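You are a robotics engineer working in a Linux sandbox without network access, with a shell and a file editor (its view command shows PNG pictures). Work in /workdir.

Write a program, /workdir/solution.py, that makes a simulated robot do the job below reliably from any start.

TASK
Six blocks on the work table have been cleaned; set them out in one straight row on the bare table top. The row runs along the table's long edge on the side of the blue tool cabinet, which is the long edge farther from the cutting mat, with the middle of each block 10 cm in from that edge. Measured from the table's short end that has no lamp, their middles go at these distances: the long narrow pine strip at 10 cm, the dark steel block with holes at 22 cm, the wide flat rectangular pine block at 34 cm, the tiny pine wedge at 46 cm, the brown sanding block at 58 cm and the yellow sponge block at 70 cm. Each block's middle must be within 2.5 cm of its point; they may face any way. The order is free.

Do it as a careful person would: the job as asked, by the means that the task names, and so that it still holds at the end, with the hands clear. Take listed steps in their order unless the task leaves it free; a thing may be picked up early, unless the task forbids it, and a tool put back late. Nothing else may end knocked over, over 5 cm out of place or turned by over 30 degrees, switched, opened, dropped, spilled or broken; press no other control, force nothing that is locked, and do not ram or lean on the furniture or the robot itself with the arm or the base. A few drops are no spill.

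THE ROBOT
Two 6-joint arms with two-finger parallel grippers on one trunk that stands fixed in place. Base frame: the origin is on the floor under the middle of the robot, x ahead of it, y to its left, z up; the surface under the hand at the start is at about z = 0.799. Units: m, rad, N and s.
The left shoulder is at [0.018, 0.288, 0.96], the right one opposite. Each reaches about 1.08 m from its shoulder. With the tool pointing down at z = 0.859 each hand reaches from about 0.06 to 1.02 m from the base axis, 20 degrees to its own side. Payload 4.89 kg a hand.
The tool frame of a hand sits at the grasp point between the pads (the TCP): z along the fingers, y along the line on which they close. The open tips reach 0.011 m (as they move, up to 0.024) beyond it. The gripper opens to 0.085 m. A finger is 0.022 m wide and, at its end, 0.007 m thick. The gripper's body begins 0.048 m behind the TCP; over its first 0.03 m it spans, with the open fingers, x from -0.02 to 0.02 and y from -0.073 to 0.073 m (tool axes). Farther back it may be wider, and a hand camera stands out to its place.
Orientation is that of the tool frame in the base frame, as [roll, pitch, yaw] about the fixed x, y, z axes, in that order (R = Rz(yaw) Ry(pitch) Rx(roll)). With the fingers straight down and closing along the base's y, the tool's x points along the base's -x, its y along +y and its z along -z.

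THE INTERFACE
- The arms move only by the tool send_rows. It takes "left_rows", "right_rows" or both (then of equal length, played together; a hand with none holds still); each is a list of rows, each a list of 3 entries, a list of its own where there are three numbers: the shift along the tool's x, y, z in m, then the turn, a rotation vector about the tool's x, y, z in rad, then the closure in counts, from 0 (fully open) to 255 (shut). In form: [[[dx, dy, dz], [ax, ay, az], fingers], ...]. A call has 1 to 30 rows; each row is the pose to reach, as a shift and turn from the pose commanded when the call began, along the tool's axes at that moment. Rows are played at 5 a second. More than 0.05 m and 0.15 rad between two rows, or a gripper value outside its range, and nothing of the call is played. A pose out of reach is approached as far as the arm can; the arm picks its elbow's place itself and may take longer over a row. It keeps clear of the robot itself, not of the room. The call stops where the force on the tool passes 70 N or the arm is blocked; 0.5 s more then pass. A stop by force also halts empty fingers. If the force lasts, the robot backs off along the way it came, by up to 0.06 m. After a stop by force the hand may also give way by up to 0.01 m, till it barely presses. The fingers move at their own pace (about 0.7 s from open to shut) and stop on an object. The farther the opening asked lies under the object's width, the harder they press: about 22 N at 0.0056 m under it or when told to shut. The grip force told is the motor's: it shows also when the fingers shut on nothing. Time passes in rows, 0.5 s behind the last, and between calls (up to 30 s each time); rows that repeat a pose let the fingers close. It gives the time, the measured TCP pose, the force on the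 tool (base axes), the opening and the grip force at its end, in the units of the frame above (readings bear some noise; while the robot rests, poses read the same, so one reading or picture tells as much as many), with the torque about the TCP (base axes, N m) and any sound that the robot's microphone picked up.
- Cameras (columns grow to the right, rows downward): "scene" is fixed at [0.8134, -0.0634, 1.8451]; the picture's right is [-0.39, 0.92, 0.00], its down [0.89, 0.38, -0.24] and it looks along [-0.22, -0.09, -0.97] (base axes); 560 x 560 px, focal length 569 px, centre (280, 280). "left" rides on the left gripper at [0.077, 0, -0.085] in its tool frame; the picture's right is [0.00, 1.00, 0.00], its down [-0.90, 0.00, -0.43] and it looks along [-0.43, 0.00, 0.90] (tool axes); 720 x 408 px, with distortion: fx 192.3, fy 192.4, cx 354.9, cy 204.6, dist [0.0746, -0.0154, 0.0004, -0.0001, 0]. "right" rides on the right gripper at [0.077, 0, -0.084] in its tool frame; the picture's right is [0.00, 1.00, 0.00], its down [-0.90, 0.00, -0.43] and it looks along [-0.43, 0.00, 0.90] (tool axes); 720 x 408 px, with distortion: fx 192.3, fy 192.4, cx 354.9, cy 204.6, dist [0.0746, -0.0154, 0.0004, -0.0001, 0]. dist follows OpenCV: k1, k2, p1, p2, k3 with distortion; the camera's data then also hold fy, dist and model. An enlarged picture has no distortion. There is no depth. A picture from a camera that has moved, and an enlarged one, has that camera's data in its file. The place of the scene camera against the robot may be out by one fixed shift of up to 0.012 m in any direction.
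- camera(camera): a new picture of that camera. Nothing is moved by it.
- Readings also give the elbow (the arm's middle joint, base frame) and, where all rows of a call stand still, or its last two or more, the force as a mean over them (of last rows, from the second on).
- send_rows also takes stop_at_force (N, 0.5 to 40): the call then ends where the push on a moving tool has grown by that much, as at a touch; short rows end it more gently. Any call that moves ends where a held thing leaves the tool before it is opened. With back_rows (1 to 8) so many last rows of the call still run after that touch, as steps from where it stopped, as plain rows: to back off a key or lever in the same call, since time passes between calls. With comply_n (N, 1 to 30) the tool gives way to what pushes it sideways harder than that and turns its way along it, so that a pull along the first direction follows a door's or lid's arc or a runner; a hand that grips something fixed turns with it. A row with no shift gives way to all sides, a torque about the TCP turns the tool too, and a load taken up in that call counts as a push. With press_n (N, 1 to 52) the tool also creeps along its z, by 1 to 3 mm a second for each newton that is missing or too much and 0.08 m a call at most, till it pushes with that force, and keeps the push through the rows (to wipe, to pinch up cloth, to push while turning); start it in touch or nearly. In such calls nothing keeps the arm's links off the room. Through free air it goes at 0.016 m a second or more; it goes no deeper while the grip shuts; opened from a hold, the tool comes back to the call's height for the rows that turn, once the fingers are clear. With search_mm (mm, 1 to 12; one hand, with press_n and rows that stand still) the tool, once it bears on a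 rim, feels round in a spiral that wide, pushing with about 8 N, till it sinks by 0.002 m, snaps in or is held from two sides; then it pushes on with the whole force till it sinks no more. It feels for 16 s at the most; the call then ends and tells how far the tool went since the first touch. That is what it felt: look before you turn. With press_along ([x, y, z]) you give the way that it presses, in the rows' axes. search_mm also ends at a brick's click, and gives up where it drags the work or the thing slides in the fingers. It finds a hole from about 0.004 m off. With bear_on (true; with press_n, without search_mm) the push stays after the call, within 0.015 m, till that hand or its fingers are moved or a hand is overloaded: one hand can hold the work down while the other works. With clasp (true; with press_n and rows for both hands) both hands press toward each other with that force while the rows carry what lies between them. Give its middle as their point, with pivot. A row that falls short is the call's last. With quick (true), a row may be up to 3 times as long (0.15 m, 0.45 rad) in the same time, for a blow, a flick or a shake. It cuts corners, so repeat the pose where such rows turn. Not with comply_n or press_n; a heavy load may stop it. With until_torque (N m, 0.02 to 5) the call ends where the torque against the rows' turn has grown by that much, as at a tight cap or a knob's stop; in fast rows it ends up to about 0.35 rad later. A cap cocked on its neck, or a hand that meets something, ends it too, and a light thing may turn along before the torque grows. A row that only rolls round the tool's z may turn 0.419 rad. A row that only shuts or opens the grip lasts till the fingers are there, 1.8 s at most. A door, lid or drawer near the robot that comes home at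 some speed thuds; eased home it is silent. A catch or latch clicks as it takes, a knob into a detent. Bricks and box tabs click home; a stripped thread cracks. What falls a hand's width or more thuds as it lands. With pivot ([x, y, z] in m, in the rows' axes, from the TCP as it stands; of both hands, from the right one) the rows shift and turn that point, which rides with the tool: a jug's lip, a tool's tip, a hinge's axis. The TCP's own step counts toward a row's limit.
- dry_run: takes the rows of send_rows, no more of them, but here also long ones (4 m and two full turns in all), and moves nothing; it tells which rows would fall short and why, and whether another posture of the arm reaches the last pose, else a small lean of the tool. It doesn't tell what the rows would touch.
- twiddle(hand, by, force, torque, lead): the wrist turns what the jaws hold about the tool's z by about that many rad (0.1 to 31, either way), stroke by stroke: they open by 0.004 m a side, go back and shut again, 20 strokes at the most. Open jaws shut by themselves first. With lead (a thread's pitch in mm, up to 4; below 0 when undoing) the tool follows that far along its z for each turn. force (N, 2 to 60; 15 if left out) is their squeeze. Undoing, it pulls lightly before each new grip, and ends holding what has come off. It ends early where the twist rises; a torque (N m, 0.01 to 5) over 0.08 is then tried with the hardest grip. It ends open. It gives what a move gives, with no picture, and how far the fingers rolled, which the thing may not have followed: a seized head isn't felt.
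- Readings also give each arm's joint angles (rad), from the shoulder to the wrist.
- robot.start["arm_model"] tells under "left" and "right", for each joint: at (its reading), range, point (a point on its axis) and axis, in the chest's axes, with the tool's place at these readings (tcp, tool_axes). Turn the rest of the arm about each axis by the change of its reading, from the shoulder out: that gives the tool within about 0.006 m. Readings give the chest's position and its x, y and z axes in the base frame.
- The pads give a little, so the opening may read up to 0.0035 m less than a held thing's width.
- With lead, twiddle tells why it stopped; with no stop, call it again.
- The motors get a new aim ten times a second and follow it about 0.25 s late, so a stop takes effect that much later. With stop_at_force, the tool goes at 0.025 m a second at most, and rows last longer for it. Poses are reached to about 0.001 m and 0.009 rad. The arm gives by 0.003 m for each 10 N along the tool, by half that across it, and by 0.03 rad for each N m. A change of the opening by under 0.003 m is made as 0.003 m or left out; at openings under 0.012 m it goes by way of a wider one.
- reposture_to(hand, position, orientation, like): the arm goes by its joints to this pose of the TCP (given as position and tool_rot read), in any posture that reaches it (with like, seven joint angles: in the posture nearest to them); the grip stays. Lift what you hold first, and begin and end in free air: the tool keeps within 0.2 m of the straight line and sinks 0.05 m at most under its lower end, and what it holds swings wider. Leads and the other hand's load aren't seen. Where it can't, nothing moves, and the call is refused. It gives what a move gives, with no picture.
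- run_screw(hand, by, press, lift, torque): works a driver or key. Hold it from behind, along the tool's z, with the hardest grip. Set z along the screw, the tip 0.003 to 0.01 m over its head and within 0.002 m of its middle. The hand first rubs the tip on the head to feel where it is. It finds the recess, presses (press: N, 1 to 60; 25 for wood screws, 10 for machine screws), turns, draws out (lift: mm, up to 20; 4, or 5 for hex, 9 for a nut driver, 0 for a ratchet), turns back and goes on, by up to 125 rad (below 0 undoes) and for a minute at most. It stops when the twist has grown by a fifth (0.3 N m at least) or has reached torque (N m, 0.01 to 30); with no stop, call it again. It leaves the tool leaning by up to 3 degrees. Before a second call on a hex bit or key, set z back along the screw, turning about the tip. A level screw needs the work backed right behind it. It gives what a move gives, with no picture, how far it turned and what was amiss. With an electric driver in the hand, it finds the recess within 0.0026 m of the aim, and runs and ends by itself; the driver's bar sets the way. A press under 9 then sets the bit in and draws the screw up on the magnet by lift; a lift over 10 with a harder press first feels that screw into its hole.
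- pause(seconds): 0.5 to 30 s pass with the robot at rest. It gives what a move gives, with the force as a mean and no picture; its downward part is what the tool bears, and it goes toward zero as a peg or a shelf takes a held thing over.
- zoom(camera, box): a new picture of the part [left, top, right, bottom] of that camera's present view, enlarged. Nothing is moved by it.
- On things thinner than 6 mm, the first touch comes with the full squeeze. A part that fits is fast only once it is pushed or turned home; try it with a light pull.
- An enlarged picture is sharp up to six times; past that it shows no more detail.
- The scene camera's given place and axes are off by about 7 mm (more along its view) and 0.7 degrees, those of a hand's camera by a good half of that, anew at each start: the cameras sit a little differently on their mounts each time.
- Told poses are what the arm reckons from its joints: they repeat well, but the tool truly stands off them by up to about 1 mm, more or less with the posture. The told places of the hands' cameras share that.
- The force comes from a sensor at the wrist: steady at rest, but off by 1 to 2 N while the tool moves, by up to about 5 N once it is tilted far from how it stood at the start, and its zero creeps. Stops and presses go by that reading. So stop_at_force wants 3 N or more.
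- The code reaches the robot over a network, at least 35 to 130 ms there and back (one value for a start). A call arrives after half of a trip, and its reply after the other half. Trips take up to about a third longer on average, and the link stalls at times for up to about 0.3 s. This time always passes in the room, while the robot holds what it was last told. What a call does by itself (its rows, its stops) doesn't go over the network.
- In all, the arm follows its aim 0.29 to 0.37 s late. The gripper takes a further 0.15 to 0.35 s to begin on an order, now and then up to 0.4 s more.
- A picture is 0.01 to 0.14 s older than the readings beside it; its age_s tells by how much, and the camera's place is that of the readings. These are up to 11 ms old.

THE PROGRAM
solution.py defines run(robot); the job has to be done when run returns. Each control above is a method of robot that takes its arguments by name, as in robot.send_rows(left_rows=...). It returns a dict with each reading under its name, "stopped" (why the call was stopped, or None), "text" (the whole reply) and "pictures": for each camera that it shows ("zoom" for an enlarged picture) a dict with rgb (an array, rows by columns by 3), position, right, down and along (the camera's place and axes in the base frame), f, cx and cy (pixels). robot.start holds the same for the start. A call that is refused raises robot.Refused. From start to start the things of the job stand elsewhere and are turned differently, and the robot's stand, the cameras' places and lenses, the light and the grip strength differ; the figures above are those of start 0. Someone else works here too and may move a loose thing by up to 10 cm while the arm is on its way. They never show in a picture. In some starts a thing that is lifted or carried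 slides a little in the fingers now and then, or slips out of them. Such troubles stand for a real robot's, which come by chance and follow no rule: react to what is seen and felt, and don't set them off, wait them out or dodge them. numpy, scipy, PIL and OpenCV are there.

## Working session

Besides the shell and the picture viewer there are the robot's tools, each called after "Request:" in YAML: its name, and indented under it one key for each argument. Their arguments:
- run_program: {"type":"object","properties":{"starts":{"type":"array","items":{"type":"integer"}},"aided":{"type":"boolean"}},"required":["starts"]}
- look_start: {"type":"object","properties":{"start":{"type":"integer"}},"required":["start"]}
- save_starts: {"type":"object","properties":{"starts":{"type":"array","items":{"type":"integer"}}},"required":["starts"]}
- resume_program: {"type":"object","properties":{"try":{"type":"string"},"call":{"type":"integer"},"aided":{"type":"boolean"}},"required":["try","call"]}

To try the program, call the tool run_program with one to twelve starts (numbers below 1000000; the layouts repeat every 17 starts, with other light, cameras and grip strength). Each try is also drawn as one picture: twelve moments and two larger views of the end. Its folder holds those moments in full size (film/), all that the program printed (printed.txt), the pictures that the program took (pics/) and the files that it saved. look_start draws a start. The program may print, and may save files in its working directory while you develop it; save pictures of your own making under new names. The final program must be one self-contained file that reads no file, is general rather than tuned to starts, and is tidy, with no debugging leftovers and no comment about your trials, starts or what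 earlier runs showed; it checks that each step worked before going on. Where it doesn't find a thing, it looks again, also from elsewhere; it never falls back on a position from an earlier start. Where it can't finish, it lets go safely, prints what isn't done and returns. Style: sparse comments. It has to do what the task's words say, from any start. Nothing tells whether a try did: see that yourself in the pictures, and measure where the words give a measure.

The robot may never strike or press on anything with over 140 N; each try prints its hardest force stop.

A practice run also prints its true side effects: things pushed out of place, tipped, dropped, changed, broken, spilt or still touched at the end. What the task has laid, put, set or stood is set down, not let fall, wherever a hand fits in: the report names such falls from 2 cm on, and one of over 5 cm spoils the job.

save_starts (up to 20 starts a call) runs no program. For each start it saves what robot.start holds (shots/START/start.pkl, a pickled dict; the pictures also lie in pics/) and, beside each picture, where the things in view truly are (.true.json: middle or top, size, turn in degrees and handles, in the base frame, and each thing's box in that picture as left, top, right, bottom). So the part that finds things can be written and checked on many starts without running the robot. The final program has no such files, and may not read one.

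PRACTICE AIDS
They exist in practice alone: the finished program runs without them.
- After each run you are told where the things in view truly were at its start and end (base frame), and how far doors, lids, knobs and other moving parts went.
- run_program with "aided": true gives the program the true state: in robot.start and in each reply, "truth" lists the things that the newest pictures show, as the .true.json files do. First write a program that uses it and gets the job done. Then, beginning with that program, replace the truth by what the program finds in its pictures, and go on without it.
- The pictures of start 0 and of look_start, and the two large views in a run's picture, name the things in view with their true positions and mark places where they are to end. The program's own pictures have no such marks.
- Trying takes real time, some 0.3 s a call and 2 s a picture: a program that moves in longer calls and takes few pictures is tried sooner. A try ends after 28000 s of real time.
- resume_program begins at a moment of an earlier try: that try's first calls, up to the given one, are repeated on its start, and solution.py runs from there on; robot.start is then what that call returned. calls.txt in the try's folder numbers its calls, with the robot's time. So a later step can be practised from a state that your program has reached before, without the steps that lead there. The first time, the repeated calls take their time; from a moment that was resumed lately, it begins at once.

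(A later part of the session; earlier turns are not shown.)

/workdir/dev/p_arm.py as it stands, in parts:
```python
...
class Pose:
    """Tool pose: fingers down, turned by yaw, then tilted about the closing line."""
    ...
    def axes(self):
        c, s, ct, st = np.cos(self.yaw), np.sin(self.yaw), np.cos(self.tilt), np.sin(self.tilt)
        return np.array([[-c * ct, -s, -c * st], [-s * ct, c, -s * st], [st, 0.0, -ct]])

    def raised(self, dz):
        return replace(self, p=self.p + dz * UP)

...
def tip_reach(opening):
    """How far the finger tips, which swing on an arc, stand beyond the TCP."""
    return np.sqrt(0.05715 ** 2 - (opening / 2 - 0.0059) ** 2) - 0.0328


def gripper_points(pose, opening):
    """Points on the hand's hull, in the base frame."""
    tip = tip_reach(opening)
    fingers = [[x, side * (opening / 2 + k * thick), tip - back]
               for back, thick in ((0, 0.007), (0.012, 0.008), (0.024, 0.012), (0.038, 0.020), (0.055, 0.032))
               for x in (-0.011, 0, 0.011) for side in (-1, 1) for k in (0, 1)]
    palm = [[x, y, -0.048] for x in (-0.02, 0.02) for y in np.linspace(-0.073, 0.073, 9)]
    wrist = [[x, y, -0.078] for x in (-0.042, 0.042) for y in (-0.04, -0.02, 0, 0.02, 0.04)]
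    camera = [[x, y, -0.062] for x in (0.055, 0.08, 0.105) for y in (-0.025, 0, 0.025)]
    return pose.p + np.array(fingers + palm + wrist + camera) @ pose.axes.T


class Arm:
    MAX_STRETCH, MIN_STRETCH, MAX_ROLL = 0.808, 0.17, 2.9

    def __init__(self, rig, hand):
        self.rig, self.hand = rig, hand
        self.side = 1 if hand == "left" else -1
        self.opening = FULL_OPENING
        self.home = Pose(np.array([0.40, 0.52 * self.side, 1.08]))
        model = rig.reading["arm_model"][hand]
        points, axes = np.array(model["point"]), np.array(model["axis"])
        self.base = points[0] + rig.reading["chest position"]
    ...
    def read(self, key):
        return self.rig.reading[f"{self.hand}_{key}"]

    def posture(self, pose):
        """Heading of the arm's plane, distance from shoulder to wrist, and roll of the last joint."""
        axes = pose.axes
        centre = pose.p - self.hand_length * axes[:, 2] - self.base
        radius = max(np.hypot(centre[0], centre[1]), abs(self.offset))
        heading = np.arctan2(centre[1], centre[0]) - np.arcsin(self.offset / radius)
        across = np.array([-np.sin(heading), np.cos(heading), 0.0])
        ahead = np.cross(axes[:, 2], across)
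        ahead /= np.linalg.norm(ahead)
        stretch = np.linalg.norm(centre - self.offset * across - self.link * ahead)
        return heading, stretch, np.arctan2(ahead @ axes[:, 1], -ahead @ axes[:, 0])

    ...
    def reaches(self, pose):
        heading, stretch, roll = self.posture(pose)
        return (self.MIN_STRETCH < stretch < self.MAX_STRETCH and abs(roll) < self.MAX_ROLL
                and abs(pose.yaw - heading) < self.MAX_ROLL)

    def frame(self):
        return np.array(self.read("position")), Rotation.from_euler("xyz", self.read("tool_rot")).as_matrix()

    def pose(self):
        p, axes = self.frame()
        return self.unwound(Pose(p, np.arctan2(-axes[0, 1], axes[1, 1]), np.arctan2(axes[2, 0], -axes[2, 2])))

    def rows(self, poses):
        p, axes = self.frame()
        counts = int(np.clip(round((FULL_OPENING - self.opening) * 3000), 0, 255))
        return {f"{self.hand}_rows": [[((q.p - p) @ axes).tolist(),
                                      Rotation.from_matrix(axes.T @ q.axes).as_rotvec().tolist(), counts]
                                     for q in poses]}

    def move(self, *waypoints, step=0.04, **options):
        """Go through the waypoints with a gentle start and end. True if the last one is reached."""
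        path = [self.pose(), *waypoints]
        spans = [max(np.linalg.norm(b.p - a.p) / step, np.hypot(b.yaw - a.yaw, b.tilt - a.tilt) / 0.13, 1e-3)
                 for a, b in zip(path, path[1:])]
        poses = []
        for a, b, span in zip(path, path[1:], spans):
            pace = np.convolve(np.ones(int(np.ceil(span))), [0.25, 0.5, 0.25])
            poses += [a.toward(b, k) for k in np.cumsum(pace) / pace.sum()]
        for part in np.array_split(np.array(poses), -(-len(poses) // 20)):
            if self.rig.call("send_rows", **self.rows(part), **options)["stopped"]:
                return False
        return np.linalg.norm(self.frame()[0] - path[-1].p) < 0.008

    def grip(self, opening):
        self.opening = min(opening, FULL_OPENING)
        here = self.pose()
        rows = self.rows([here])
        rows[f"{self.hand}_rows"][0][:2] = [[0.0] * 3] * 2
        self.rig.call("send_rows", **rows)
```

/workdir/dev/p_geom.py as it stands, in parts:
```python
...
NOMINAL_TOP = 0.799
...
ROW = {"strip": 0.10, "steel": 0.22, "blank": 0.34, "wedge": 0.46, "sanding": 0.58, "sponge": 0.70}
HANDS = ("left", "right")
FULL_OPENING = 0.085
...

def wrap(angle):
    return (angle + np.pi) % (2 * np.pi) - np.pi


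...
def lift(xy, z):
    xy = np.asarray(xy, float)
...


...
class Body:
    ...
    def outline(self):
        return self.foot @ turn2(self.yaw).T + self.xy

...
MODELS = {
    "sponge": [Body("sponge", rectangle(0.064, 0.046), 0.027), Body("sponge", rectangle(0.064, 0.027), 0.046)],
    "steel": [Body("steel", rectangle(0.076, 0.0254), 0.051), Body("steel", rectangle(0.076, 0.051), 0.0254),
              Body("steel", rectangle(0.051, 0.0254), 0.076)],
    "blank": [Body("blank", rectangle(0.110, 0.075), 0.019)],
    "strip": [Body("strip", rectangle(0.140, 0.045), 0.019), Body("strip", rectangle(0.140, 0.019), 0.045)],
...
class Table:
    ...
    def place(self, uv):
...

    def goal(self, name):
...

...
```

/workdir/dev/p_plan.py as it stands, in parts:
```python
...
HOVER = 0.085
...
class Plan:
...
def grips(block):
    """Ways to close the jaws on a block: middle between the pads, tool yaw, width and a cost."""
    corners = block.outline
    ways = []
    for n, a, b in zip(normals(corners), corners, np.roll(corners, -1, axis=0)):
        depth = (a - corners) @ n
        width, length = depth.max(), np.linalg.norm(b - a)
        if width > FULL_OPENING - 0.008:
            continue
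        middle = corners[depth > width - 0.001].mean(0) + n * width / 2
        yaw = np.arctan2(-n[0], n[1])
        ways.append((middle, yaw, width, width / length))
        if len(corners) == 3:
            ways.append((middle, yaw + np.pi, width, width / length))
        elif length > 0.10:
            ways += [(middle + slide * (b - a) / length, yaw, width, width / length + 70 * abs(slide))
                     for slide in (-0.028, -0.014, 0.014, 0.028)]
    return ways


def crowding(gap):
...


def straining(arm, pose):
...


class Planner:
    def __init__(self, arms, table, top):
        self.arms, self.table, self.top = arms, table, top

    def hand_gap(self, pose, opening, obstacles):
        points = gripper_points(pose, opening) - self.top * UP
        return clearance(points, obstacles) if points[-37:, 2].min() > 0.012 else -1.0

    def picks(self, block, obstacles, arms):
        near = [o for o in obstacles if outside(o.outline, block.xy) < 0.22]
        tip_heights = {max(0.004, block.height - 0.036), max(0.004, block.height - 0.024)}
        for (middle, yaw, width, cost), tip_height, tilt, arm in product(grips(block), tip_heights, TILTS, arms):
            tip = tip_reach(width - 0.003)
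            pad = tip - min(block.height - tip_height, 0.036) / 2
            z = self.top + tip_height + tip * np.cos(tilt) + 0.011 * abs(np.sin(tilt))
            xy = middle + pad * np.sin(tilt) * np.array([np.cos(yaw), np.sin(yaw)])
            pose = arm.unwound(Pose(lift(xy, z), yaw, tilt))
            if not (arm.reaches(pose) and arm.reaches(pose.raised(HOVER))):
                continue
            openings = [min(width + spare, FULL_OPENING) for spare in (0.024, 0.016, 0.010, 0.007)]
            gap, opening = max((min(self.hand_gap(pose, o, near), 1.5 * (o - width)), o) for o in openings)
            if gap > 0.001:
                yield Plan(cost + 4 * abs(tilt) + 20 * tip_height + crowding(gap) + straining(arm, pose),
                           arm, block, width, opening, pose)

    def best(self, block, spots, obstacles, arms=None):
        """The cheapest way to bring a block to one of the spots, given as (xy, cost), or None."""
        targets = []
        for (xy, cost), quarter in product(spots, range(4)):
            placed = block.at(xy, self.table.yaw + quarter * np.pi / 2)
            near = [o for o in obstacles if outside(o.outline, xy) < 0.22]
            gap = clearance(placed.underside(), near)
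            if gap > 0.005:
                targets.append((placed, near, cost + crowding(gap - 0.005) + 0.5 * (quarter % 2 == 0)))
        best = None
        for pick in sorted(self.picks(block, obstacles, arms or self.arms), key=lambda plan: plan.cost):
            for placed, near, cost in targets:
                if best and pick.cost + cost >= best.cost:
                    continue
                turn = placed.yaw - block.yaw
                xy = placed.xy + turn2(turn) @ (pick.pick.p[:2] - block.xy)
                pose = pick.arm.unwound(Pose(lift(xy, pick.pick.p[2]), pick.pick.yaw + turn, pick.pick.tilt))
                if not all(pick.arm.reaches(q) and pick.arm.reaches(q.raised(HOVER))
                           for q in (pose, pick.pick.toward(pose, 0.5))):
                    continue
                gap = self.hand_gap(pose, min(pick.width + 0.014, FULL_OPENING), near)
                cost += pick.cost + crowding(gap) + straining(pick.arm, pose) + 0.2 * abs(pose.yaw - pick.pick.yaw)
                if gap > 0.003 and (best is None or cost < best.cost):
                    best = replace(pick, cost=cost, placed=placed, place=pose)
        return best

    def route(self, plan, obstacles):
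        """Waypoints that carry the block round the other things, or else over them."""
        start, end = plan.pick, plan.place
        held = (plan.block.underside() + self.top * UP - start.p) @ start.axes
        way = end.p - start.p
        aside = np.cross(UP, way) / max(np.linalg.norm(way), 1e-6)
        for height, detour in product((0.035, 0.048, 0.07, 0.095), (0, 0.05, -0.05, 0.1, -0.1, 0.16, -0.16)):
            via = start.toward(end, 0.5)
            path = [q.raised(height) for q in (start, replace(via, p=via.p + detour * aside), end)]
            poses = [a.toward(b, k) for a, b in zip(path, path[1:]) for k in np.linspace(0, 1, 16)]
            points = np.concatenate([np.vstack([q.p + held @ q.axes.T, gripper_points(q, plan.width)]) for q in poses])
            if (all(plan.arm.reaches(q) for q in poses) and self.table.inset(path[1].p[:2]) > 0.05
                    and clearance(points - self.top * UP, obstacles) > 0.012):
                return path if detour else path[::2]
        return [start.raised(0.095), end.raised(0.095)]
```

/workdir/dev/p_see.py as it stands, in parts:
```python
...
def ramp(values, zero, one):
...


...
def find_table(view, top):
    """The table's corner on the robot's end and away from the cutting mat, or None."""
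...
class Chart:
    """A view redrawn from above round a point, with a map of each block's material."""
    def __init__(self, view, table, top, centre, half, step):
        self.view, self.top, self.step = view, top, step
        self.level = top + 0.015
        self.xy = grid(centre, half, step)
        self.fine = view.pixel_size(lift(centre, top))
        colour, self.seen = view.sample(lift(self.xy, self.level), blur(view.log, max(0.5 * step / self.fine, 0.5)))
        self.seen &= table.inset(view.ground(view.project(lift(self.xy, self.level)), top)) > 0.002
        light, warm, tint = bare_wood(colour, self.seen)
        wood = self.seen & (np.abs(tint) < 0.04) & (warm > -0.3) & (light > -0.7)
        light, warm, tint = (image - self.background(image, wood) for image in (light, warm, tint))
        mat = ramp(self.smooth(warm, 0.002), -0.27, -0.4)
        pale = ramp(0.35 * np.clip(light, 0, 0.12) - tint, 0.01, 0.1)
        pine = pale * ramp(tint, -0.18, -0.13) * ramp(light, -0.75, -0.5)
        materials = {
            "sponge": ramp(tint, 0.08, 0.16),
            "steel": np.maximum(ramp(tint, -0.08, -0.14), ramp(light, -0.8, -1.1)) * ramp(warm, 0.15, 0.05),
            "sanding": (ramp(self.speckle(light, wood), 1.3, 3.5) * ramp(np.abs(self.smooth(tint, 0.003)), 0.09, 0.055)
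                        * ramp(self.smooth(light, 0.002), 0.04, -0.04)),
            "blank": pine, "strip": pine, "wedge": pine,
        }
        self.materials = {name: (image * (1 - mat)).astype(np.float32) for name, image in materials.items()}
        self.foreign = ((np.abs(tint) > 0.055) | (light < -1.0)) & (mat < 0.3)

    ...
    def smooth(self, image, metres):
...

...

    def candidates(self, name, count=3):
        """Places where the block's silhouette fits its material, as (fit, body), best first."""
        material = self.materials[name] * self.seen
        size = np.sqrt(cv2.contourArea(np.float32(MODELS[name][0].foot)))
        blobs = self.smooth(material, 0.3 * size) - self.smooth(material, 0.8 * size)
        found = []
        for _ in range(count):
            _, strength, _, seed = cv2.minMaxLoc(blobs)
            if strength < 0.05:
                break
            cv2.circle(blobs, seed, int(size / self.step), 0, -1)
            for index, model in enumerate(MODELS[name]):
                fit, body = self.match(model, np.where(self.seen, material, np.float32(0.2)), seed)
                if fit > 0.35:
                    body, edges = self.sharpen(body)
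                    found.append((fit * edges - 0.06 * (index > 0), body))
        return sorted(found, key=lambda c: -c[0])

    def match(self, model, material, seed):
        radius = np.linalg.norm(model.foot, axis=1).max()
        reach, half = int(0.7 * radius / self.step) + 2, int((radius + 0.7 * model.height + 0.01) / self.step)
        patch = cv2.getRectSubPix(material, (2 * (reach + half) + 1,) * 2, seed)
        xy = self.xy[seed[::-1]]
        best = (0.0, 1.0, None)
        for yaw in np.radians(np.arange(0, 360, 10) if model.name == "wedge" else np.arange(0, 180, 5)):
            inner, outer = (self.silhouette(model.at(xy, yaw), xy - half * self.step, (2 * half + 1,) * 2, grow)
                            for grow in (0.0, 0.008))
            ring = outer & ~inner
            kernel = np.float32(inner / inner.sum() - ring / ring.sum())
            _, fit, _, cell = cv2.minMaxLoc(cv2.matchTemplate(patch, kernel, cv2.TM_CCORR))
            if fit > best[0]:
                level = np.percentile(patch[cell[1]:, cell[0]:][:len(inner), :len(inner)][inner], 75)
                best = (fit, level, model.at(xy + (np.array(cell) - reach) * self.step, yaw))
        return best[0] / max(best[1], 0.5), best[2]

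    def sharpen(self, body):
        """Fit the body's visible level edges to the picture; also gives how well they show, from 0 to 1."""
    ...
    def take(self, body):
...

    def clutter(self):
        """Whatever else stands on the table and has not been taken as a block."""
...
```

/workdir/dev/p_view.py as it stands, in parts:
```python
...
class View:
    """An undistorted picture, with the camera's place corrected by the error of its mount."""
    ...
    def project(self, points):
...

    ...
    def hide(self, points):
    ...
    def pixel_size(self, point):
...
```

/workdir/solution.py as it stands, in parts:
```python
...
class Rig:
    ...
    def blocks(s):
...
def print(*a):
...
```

```bash
cd /workdir; python - <<'EOF'
import re
p='dev/p_arm.py'; s=open(p).read()
s=s.replace('''        self.link = np.linalg.norm(np.cross(points[5] - points[4], axes[5]) - np.cross(points[5] - points[4], axes[5])) + \\
            np.linalg.norm(np.cross(points[6] - points[4], axes[4]) - np.cross(points[6] - points[4], axes[4])) + 0.1
''','')
s=s.replace("    MAX_STRETCH, MIN_STRETCH, MAX_ROLL = 0.808, 0.17, 2.9\n","    MAX_STRETCH, MIN_STRETCH, MAX_ROLL, WRIST_LINK = 0.808, 0.17, 2.9, 0.1\n")
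s=s.replace("self.link * ahead","self.WRIST_LINK * ahead")
old=s[s.index("    def rows(self, poses):"):s.index("    def move(self")]
new='''    def send(self, rows, **options):
        counts = int(np.clip(round((FULL_OPENING - self.opening) * 3000), 0, 255))
        rows = [[shift.tolist(), turn.tolist(), counts] for shift, turn in rows]
        return not self.rig.call("send_rows", **{f"{self.hand}_rows": rows}, **options)["stopped"]

'''
s=s.replace(old,new)
s=s.replace('''            if self.rig.call("send_rows", **self.rows(part), **options)["stopped"]:
                return False
''','''            p, axes = self.frame()
            rows = [((q.p - p) @ axes, Rotation.from_matrix(axes.T @ q.axes).as_rotvec()) for q in part]
            if not self.send(rows, **options):
                return False
''')
s=s[:s.index("    def grip(self, opening):")]+'''    def grip(self, opening):
        self.opening = min(opening, FULL_OPENING)
        self.send(np.zeros((1, 2, 3)))

    def park(self):
        if np.linalg.norm(self.frame()[0] - self.home.p) > 0.02 and not self.move(self.home):
            raise Trouble(f"the {self.hand} arm can't be parked")

    def viewpoint(self, point):
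        """A pose from which the hand's camera looks at the point from close by, or None."""
        yaw = np.arctan2(*(point - self.base)[1::-1])
        poses = [Pose(point - 0.15 * Pose(point, yaw, tilt).axes[:, 2], yaw, tilt) for tilt in (0.0, -0.3, -0.6)]
        return next(filter(self.reaches, poses), None)


'''
open(p,'w').write(s)

p='dev/p_geom.py'; s=open(p).read()
s=s.replace('''

def wrap(angle):''','''

class Trouble(Exception):
    """The job can't go on."""


def wrap(angle):''',1)
open(p,'w').write(s)

p='dev/p_see.py'; s=open(p).read()
s=s.replace("mat = ramp(self.smooth(warm, 0.002), -0.27, -0.4)","mat = ramp(self.smooth(warm, 0.002), -0.4, -0.52)")
s=s.replace("pine = pale * ramp(tint, -0.18, -0.13) * ramp(light, -0.75, -0.5)","pine = pale * ramp(tint, -0.18, -0.13) * ramp(light, -0.75, -0.5) * ramp(warm, -0.28, -0.2)")
s=s.replace('''"steel": np.maximum(ramp(tint, -0.08, -0.14), ramp(light, -0.8, -1.1)) * ramp(warm, 0.15, 0.05),''','''"steel": np.maximum(ramp(tint + 0.4 * warm, -0.13, -0.19), ramp(light, -0.8, -1.1)) * ramp(warm, 0.2, 0.1),''')
old=s[s.index("    def candidates(self"):s.index("    def match(self")]
new='''    def seeds(self, name, count):
        """Middles of the patches of a block's material that have about its size, the clearest first."""
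        material = self.materials[name] * self.seen
        size = np.sqrt(cv2.contourArea(np.float32(MODELS[name][0].foot)))
        blobs = self.smooth(material, 0.3 * size) - self.smooth(material, 0.8 * size)
        for _ in range(count):
            _, strength, _, cell = cv2.minMaxLoc(blobs)
            if strength > 0.05:
                cv2.circle(blobs, cell, int(size / self.step), 0, -1)
                yield self.xy[cell[::-1]]

    def candidates(self, name):
        """Places where the block's silhouette fits its material, as (quality, body)."""
        material = np.where(self.seen, self.materials[name], np.float32(0.2))
        for xy, (index, model) in product(self.seeds(name, 2), enumerate(MODELS[name])):
            fit, body = self.match(model, material, xy)
            if fit > 0.35:
                body, edges = self.sharpen(body)
                yield fit * edges - 0.06 * (index > 0), body

'''
s=s.replace(old,new)
s=s.replace("def match(self, model, material, seed):","def match(self, model, material, xy):")
s=s.replace('''(2 * (reach + half) + 1,) * 2, seed)
        xy = self.xy[seed[::-1]]
''','''(2 * (reach + half) + 1,) * 2, (xy - self.xy[0, 0]) / self.step)
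''')
open(p,'w').write(s)

p='dev/p_plan.py'; s=open(p).read()
s=s.replace('''        if width > FULL_OPENING - 0.008:
            continue
''','''        if width > FULL_OPENING - 0.008 or ((a - block.top_outline) @ n).min() > 0.001:
            continue
''')
s=s.replace('''        self.arms, self.table, self.top = arms, table, top
''','''        self.arms, self.table, self.top = arms, table, top
        self.failed = []
''')
s=s.replace('''                yield Plan(cost + 4 * abs(tilt) + 20 * tip_height + crowding(gap) + straining(arm, pose),
                           arm, block, width, opening, pose)''','''                cost += 4 * abs(tilt) + 20 * tip_height + crowding(gap) + straining(arm, pose)
                cost += 2 * sum(np.linalg.norm(q.p - pose.p) + 0.05 * abs(q.yaw - pose.yaw) < 0.012 for q in self.failed)
                yield Plan(cost, arm, block, width, opening, pose)''')
s=s.replace("def picks(self, block, obstacles, arms):","def picks(self, block, obstacles):").replace("TILTS, arms):","TILTS, self.arms):")
s=s.replace("def best(self, block, spots, obstacles, arms=None):","def best(self, block, spots, obstacles):").replace("self.picks(block, obstacles, arms or self.arms)","self.picks(block, obstacles)")
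s=s.replace('''        for height, detour in product((0.035, 0.048, 0.07, 0.095), (0, 0.05, -0.05, 0.1, -0.1, 0.16, -0.16)):''','''        for height, detour in product((0.02, 0.035, 0.048, 0.07), (0, 0.05, -0.05, 0.1, -0.1, 0.16, -0.16)):''')
open(p,'w').write(s)
EOF
cat > dev/p_job.py <<'EOF'
# ---------------------------------------------------------------- the job

HAND_WIDE, HAND_CLOSE, HAND_AHEAD = [0, 0, 720, 408], [175, 60, 535, 264], [170, 20, 540, 230]
CALIBRATION_POSES = (([0.0, 0.0], 0.20, 0.0, 0.0), ([0.02, -0.03], 0.15, 1.4, 0.3),
                     ([0.0, 0.05], 0.15, 0.0, -0.3), ([0.02, 0.03], 0.18, -1.4, 0.0))
SURE, LIKELY = 0.62, 0.45
IN_PLACE = 0.012
ROUNDS = 20


class Job:
    def __init__(self, robot):
        self.robot, self.reading = robot, dict(robot.start)
        self.arms = [Arm(self, hand) for hand in HANDS]
        self.mounts = dict.fromkeys(("scene",) + HANDS, np.zeros(6))
        self.top, self.table, self.planner = NOMINAL_TOP, None, None
        self.blocks, self.clutter, self.mistaken = {}, [], []

    def call(self, name, **arguments):
        reply = getattr(self.robot, name)(**arguments)
        self.reading.update(reply)
        return reply

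    def park(self, but=None):
        for arm in self.arms:
            if arm is not but:
                arm.park()

    def scene_view(self, xy=None, half=None):
        """The whole scene picture, or an enlargement round a point."""
        if xy is None:
            return View(self.call("camera", camera="scene")["pictures"]["scene"], "scene", self.mounts["scene"])
        whole, point = View(self.robot.start["pictures"]["scene"], "scene", self.mounts["scene"]), lift(xy, self.top)
        size = round(2 * half / whole.pixel_size(point))
        corner = np.clip(whole.project(point) - size / 2, 0, len(whole.clear) - size).astype(int)
        return self.zoom("scene", np.r_[corner, corner + size].tolist())

    def zoom(self, camera, box):
        return View(self.call("zoom", camera=camera, box=box)["pictures"]["zoom"], camera, self.mounts[camera])

    def hand_view(self, arm, pose, box):
        self.park(but=arm)
        if not arm.move(pose):
            raise Trouble(f"the {arm.hand} arm didn't get to its place")
        view = self.zoom(arm.hand, box)
        for finger in finger_points(pose, arm.opening):
            view.hide(finger)
        return view

    def overviews(self):
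        self.park()
        yield self.scene_view()
        for arm, x in product(self.arms, (0.45, 0.6)):
            yield self.hand_view(arm, Pose(np.array([x, 0.05 * arm.side, 1.2])), HAND_WIDE)

    def locate_table(self):
        self.table = next(filter(None, (find_table(view, self.top) for view in self.overviews())), None)
        if not self.table:
            raise Trouble("the table's edges weren't found")

    def calibrate(self):
        for centre in np.array([[0.30, 0.25], [0.22, 0.36], [0.42, 0.2]]):
            self.park()
            views = [self.scene_view(self.table.place(centre + 0.03), 0.3)]
            for arm, (shift, height, yaw, tilt) in product(self.arms, CALIBRATION_POSES):
                pose = Pose(lift(self.table.place(centre + shift), self.top + height), yaw, tilt)
                if arm.reaches(pose):
                    views.append(self.hand_view(arm, pose, HAND_AHEAD))
            if result := calibrate(views, self.table.place(centre + 0.03)):
                self.mounts, self.top = result
                return
        raise Trouble("the cameras' pictures couldn't be brought to agree")

    def identify(self, name, view, xy):
        """The best match for a block round a point of a close view, as (quality, body)."""
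        chart = Chart(view, self.table, self.top, xy, 0.16, 0.001)
        for other in self.blocks.values():
            if other.name != name:
                chart.take(other)
        return max(chart.candidates(name), key=lambda c: c[0], default=(0.0, None))

    def close_views(self, spots):
        """Enlargements of the spots, then hand pictures of them and of the whole work area."""
        for xy in spots:
            yield self.scene_view(xy, 0.17), xy
        yield None, None
        for xy in [*spots, *self.table.place(list(product((0.15, 0.35, 0.55, 0.75), (0.15, 0.35, 0.55))))]:
            for arm in sorted(self.arms, key=lambda arm: np.linalg.norm(arm.base[:2] - xy)):
                if pose := arm.viewpoint(lift(xy, self.top)):
                    yield self.hand_view(arm, pose, HAND_CLOSE), xy
                    break

    def survey(self):
        self.park()
        chart = Chart(self.scene_view(), self.table, self.top, self.table.place([0.43, 0.4]), 0.66, 0.002)
        before, self.blocks = self.blocks, {}
        for name in MODELS:
            spots = list(chart.seeds(name, 5))
            if name in before:
                spots = [before[name].xy] + [xy for xy in spots if np.linalg.norm(xy - before[name].xy) > 0.03]
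            best = (0.0, None)
            for view, xy in self.close_views(spots):
                if view:
                    best = max(best, self.identify(name, view, xy), key=lambda c: c[0])
                if best[0] > (SURE if view else LIKELY):
                    break
            if best[0] > LIKELY:
                self.blocks[name] = best[1]
                chart.take(best[1])
            self.park()
        self.clutter = chart.clutter()

    def undone(self):
        return [name for name in ROW if name not in self.blocks
                or np.linalg.norm(self.blocks[name].xy - self.table.goal(name)) > IN_PLACE]

    def obstacles(self, name, blocks):
        return [body for body in blocks.values() if body.name != name] + self.clutter

    def to_goal(self, names, blocks):
        plans = [self.planner.best(blocks[name], [(self.table.goal(name), 0.0)], self.obstacles(name, blocks))
                 for name in names]
        return min(filter(None, plans), key=lambda plan: plan.cost, default=None)

    def choose(self, first=None):
        """The next move: a block to its goal, or else one out of the way."""
        names = [name for name in self.undone() if name in self.blocks]
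        if plan := self.to_goal([name for name in names if name == first], self.blocks) or self.to_goal(names, self.blocks):
            return plan
        spare = self.table.place(list(product(np.arange(0.1, 0.71, 0.1), (0.26, 0.32))))
        for name in sorted(self.blocks if names else [], key=lambda name: (name != first, name not in names)):
            spots = [(xy, 5 * np.linalg.norm(xy - self.table.goal(name))) for xy in spare]
            plan = self.planner.best(self.blocks[name], spots, self.obstacles(name, self.blocks))
            if plan and self.to_goal(names, {**self.blocks, name: plan.placed}):
                return plan
        return None

    def approach(self, plan):
        """Hover over the block and measure it there; gives the plan for where it really is, or None."""
        for _ in range(4):
            name = plan.block.name
            view = self.hand_view(plan.arm, plan.pick.raised(HOVER), HAND_CLOSE)
            quality, body = self.identify(name, view, plan.block.xy)
            if quality < LIKELY:
                self.planner.failed.append(plan.pick)
                return None
            steady = np.linalg.norm(body.xy - plan.block.xy) < 0.015
            self.blocks[name] = body
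            plan = self.choose(first=name)
            if plan is None or steady and plan.block is body:
                return plan
        return None

    def holds(self, plan):
        return plan.arm.read("grasp_force") > 1.5 and -0.015 < plan.arm.read("opening") - plan.width < 0.008

    def lower(self, plan):
        """Lower the held block till it stands. False if it meets something above the table top."""
        arm, level = plan.arm, plan.pick.p[2]
        for _ in range(2):
            here = arm.pose()
            if here.p[2] > level + 0.003:
                arm.move(here.raised(level - 0.003 - here.p[2]), step=0.004, stop_at_force=4)
        return arm.pose().p[2] < level + 0.014

    def transfer(self, plan):
        arm = plan.arm
        way = self.planner.route(plan, self.obstacles(plan.block.name, self.blocks))
        self.park(but=arm)
        if not arm.move(plan.pick.raised(HOVER)):
            return
        arm.grip(plan.opening)
        try:
            if arm.move(plan.pick, stop_at_force=6):
                arm.grip(plan.width - 0.011)
            if self.holds(plan) and arm.move(way[0], step=0.015) and self.holds(plan):
                if arm.move(*way[1:], step=0.03):
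                    self.blocks[plan.block.name] = plan.placed
            else:
                self.planner.failed.append(plan.pick)
        finally:
            if self.holds(plan) and not self.lower(plan):
                arm.move(*(q.raised(0.02) for q in way[::-1]), step=0.02)
                self.lower(plan)
            if arm.opening < plan.width:
                arm.grip(plan.width + 0.014)
            arm.move(arm.pose().raised(HOVER), step=0.025)
            arm.grip(FULL_OPENING)

    def set_out(self):
        self.locate_table()
        self.calibrate()
        self.locate_table()
        self.planner = Planner(self.arms, self.table, self.top)
        self.survey()
        for _ in range(ROUNDS):
            if not (plan := self.choose()):
                return
            if plan := self.approach(plan):
                self.transfer(plan)
            self.survey()


def run(robot):
    job = Job(robot)
    try:
        job.set_out()
    except (Trouble, robot.Refused) as trouble:
        print("Stopped:", trouble)
    undone = job.undone()
    print("Not in place: " + ", ".join(undone) if undone else "All six blocks are in place.")
EOF
python - <<'EOF'
p='/workdir/dev/p_arm.py'; s=open(p).read()
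old=s[s.index("def gripper_points"):s.index("class Arm")]
new='''def finger_points(pose, opening):
    """Points on the hull of each finger, in the base frame."""
    points = [[[x, side * (opening / 2 + k * thick), tip_reach(opening) - back]
               for back, thick in ((0, 0.007), (0.012, 0.008), (0.024, 0.012), (0.038, 0.020), (0.055, 0.032))
               for x in (-0.011, 0, 0.011) for k in (0, 1)] for side in (-1, 1)]
    return pose.p + np.array(points) @ pose.axes.T


# Palm, wrist and camera, in the tool frame.
HAND_HULL = np.array([[x, y, -0.048] for x in (-0.02, 0.02) for y in np.linspace(-0.073, 0.073, 9)]
                     + [[x, y, -0.078] for x in (-0.042, 0.042) for y in (-0.04, -0.02, 0, 0.02, 0.04)]
                     + [[x, y, -0.062] for x in (0.055, 0.08, 0.105) for y in (-0.025, 0, 0.025)])


def gripper_points(pose, opening):
    return np.vstack([*finger_points(pose, opening), pose.p + HAND_HULL @ pose.axes.T])


'''
s=s.replace(old,new); open(p,'w').write(s)
p='/workdir/dev/p_plan.py'; s=open(p).read()
s=s.replace("points[-37:, 2]","points[-len(HAND_HULL):, 2]"); open(p,'w').write(s)
EOF
cat > dev/p_log.py <<'EOF'


# ---- development logging only
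import pickle, builtins, time, traceback
NAMES={'pine strip':'strip','steel setup block':'steel','pine blank':'blank','wood scrap':'wedge','sanding block':'sanding','wax sponge':'sponge','work table':'table','steel dish':'dish'}
LOG=[]; TRUTH={}; NOW=[0]
def say(*a):
    with open('trace.txt','a') as f: builtins.print('%6.1f'%NOW[0],*a,file=f)
def note(r):
    for t in r.get('truth',[]) or []: TRUTH[NAMES.get(t['name'],t['name'])]=t
_call=Job.call
def call(s,name,**kw):
    r=_call(s,name,**kw); note(r); NOW[0]=s.reading['time_s']
    if r.get('stopped'): say('  STOP',r['stopped'][:70])
    return r
Job.call=call
_identify=Job.identify
def identify(s,name,view,xy):
    t=time.time(); q,b=_identify(s,name,view,xy)
    LOG.append(dict(kind='identify',name=name,cam=view.camera,jpg=cv2.imencode('.png',view.picture['rgb'])[1],pic={k:v for k,v in view.picture.items() if k!='rgb'},clear=cv2.imencode('.png',view.clear)[1],xy=xy,truth=dict(TRUTH),mount=s.mounts[view.camera],top=s.top,table=(s.table.corner,s.table.axes),others=[(o.name,[m.height==o.height and m.foot is o.foot for m in MODELS[o.name]].index(True),o.xy,o.yaw) for o in s.blocks.values()],time=NOW[0]))
    uv=lambda p: np.round((p-s.table.corner)@s.table.axes.T,3)
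    say('  id',len(LOG)-1,name,view.camera,uv(xy),'q %.2f'%q,b and (uv(b.xy),round(np.degrees(b.yaw)),b.height),(b and name in TRUTH) and 'err %s'%np.round(1000*(b.xy-TRUTH[name]['centre'][:2]),1),'%.1fs'%(time.time()-t))
    return q,b
Job.identify=identify
_scene=Job.scene_view
def scene_view(s,xy=None,half=None):
    view=_scene(s,xy,half)
    if xy is None and s.planner: LOG.append(dict(kind='survey',cam='scene',jpg=cv2.imencode('.png',view.picture['rgb'])[1],pic={k:v for k,v in view.picture.items() if k!='rgb'},truth=dict(TRUTH),mount=s.mounts['scene'],top=s.top,table=(s.table.corner,s.table.axes),time=NOW[0])); say('survey',len(LOG)-1)
    return view
Job.scene_view=scene_view
_transfer=Job.transfer
def transfer(s,p):
    say('transfer',p.block.name,p.arm.hand,'cost %.1f w %.3f o %.3f yaw %.2f->%.2f tilt %.2f'%(p.cost,p.width,p.opening,p.pick.yaw,p.place.yaw,p.pick.tilt),'to',np.round((p.placed.xy-s.table.corner)@s.table.axes.T,2),'clutter',[np.round((c.outline.mean(0)-s.table.corner)@s.table.axes.T,2).tolist() for c in s.clutter])
    _transfer(s,p)
Job.transfer=transfer
_holds=Job.holds
def holds(s,p):
    r=_holds(s,p); say('  holds',r,p.arm.read('opening'),p.arm.read('grasp_force'),'dz %.4f'%(p.arm.frame()[0][2]-p.pick.p[2])); return r
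Job.holds=holds
_lower=Job.lower
def lower(s,p):
    r=_lower(s,p); say('  lowered',r,'dz %.4f'%(p.arm.frame()[0][2]-p.pick.p[2])); return r
Job.lower=lower
_locate=Job.locate_table
def locate_table(s):
    _locate(s); say('table',s.table.corner.round(4),round(np.degrees(s.table.yaw),2),'top',round(s.top,4))
Job.locate_table=locate_table
_run=run
def run(robot):
    note(robot.start); t=time.time()
    try: _run(robot)
    except Exception: say(traceback.format_exc()); raise
    finally: say('end','%.0fs real'%(time.time()-t)); pickle.dump(LOG,open('log.pkl','wb'))
EOF
cat > dev/build.sh <<'EOF'
#!/bin/bash
cd /workdir/dev
python - "$@" <<'PY'
import sys
parts=['geom','arm','plan','view','see','job']
s='\n\n\n'.join(open(f'p_{p}.py').read().strip('\n') for p in parts)+'\n'
for extra in sys.argv[1:]: s+=open(f'p_{extra}.py').read()
open('../solution.py','w').write(s)
PY
python -m py_compile ../solution.py && wc -l ../solution.py
EOF
chmod +x dev/build.sh; dev/build.sh log
```

```text
965 ../solution.py
```

Request:
run_program:
  starts: [0,3]
  aided: true

```text
start 0: the program ran to its end; ended at 293 s after 198 calls; force stops 0; side effects: none; picture: runs/009_start0/film.png
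truly, at the start (base frame, m): pine strip middle [0.491, 0.039, 0.808], turned 135.0 degrees; work table middle [1.135, -0.279, 0.4], turned 135.0 degrees; steel setup block middle [0.694, -0.003, 0.824], turned 135.0 degrees; pine blank middle [0.819, -0.007, 0.808], turned 135.0 degrees; wood scrap middle [0.708, 0.085, 0.808], turned 133.0 degrees; sanding block middle [0.775, -0.156, 0.814], turned 135.0 degrees; wax sponge middle [0.952, -0.349, 0.813]
truly, at the end (base frame, m): pine strip middle [0.372, 0.029, 0.808], turned -135.0 degrees; work table middle [1.135, -0.279, 0.4], turned 135.0 degrees; steel setup block middle [0.456, -0.058, 0.824], turned -135.0 degrees; pine blank middle [0.54, -0.142, 0.808], turned -135.0 degrees; wood scrap middle [0.626, -0.226, 0.808], turned 49.0 degrees; sanding block middle [0.712, -0.31, 0.814], turned -135.0 degrees; wax sponge middle [0.793, -0.399, 0.813]
truly, parts that move: screw case lid turns from 0 (shut) to 115 (open) degrees: -0 at the start, -0 to -0 on the way, -0 at the end; screw case catch turns from 0 (shut) to 80 (open) degrees: -0 at the start, -0 to -0 on the way, -0 at the end
All six blocks are in place.

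start 3: the program ran to its end; ended at 513 s after 404 calls; force stops 0; side effects: none; picture: runs/009_start3/film.png
truly, at the start (base frame, m): pine strip middle [0.536, 0.205, 0.808], turned 135.0 degrees; work table middle [1.135, -0.279, 0.4], turned 135.0 degrees; steel setup block middle [0.754, 0.187, 0.824], turned 135.0 degrees; pine blank middle [0.588, -0.097, 0.808], turned 135.0 degrees; wood scrap middle [0.831, 0.173, 0.808], turned 108.0 degrees; sanding block middle [0.787, -0.093, 0.814], turned 135.0 degrees; wax sponge middle [0.834, -0.347, 0.813]; steel dish middle [0.955, 0.078, 0.807], turned 135.0 degrees
truly, at the end (base frame, m): pine strip middle [0.363, 0.026, 0.808], turned -135.0 degrees; work table middle [1.135, -0.279, 0.4], turned 135.0 degrees; steel setup block middle [0.754, 0.187, 0.824], turned 135.0 degrees; pine blank middle [0.532, -0.145, 0.808], turned -135.0 degrees; wood scrap middle [0.614, -0.227, 0.808], turned 45.0 degrees; sanding block middle [0.704, -0.313, 0.814], turned -135.0 degrees; wax sponge middle [0.785, -0.402, 0.813]
truly, parts that move: screw case lid turns from 0 (shut) to 115 (open) degrees: -0 at the start, -0 to -0 on the way, -0 at the end; screw case catch turns from 0 (shut) to 80 (open) degrees: -0 at the start, -0 to -0 on the way, -0 at the end
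Not in place: steel
```

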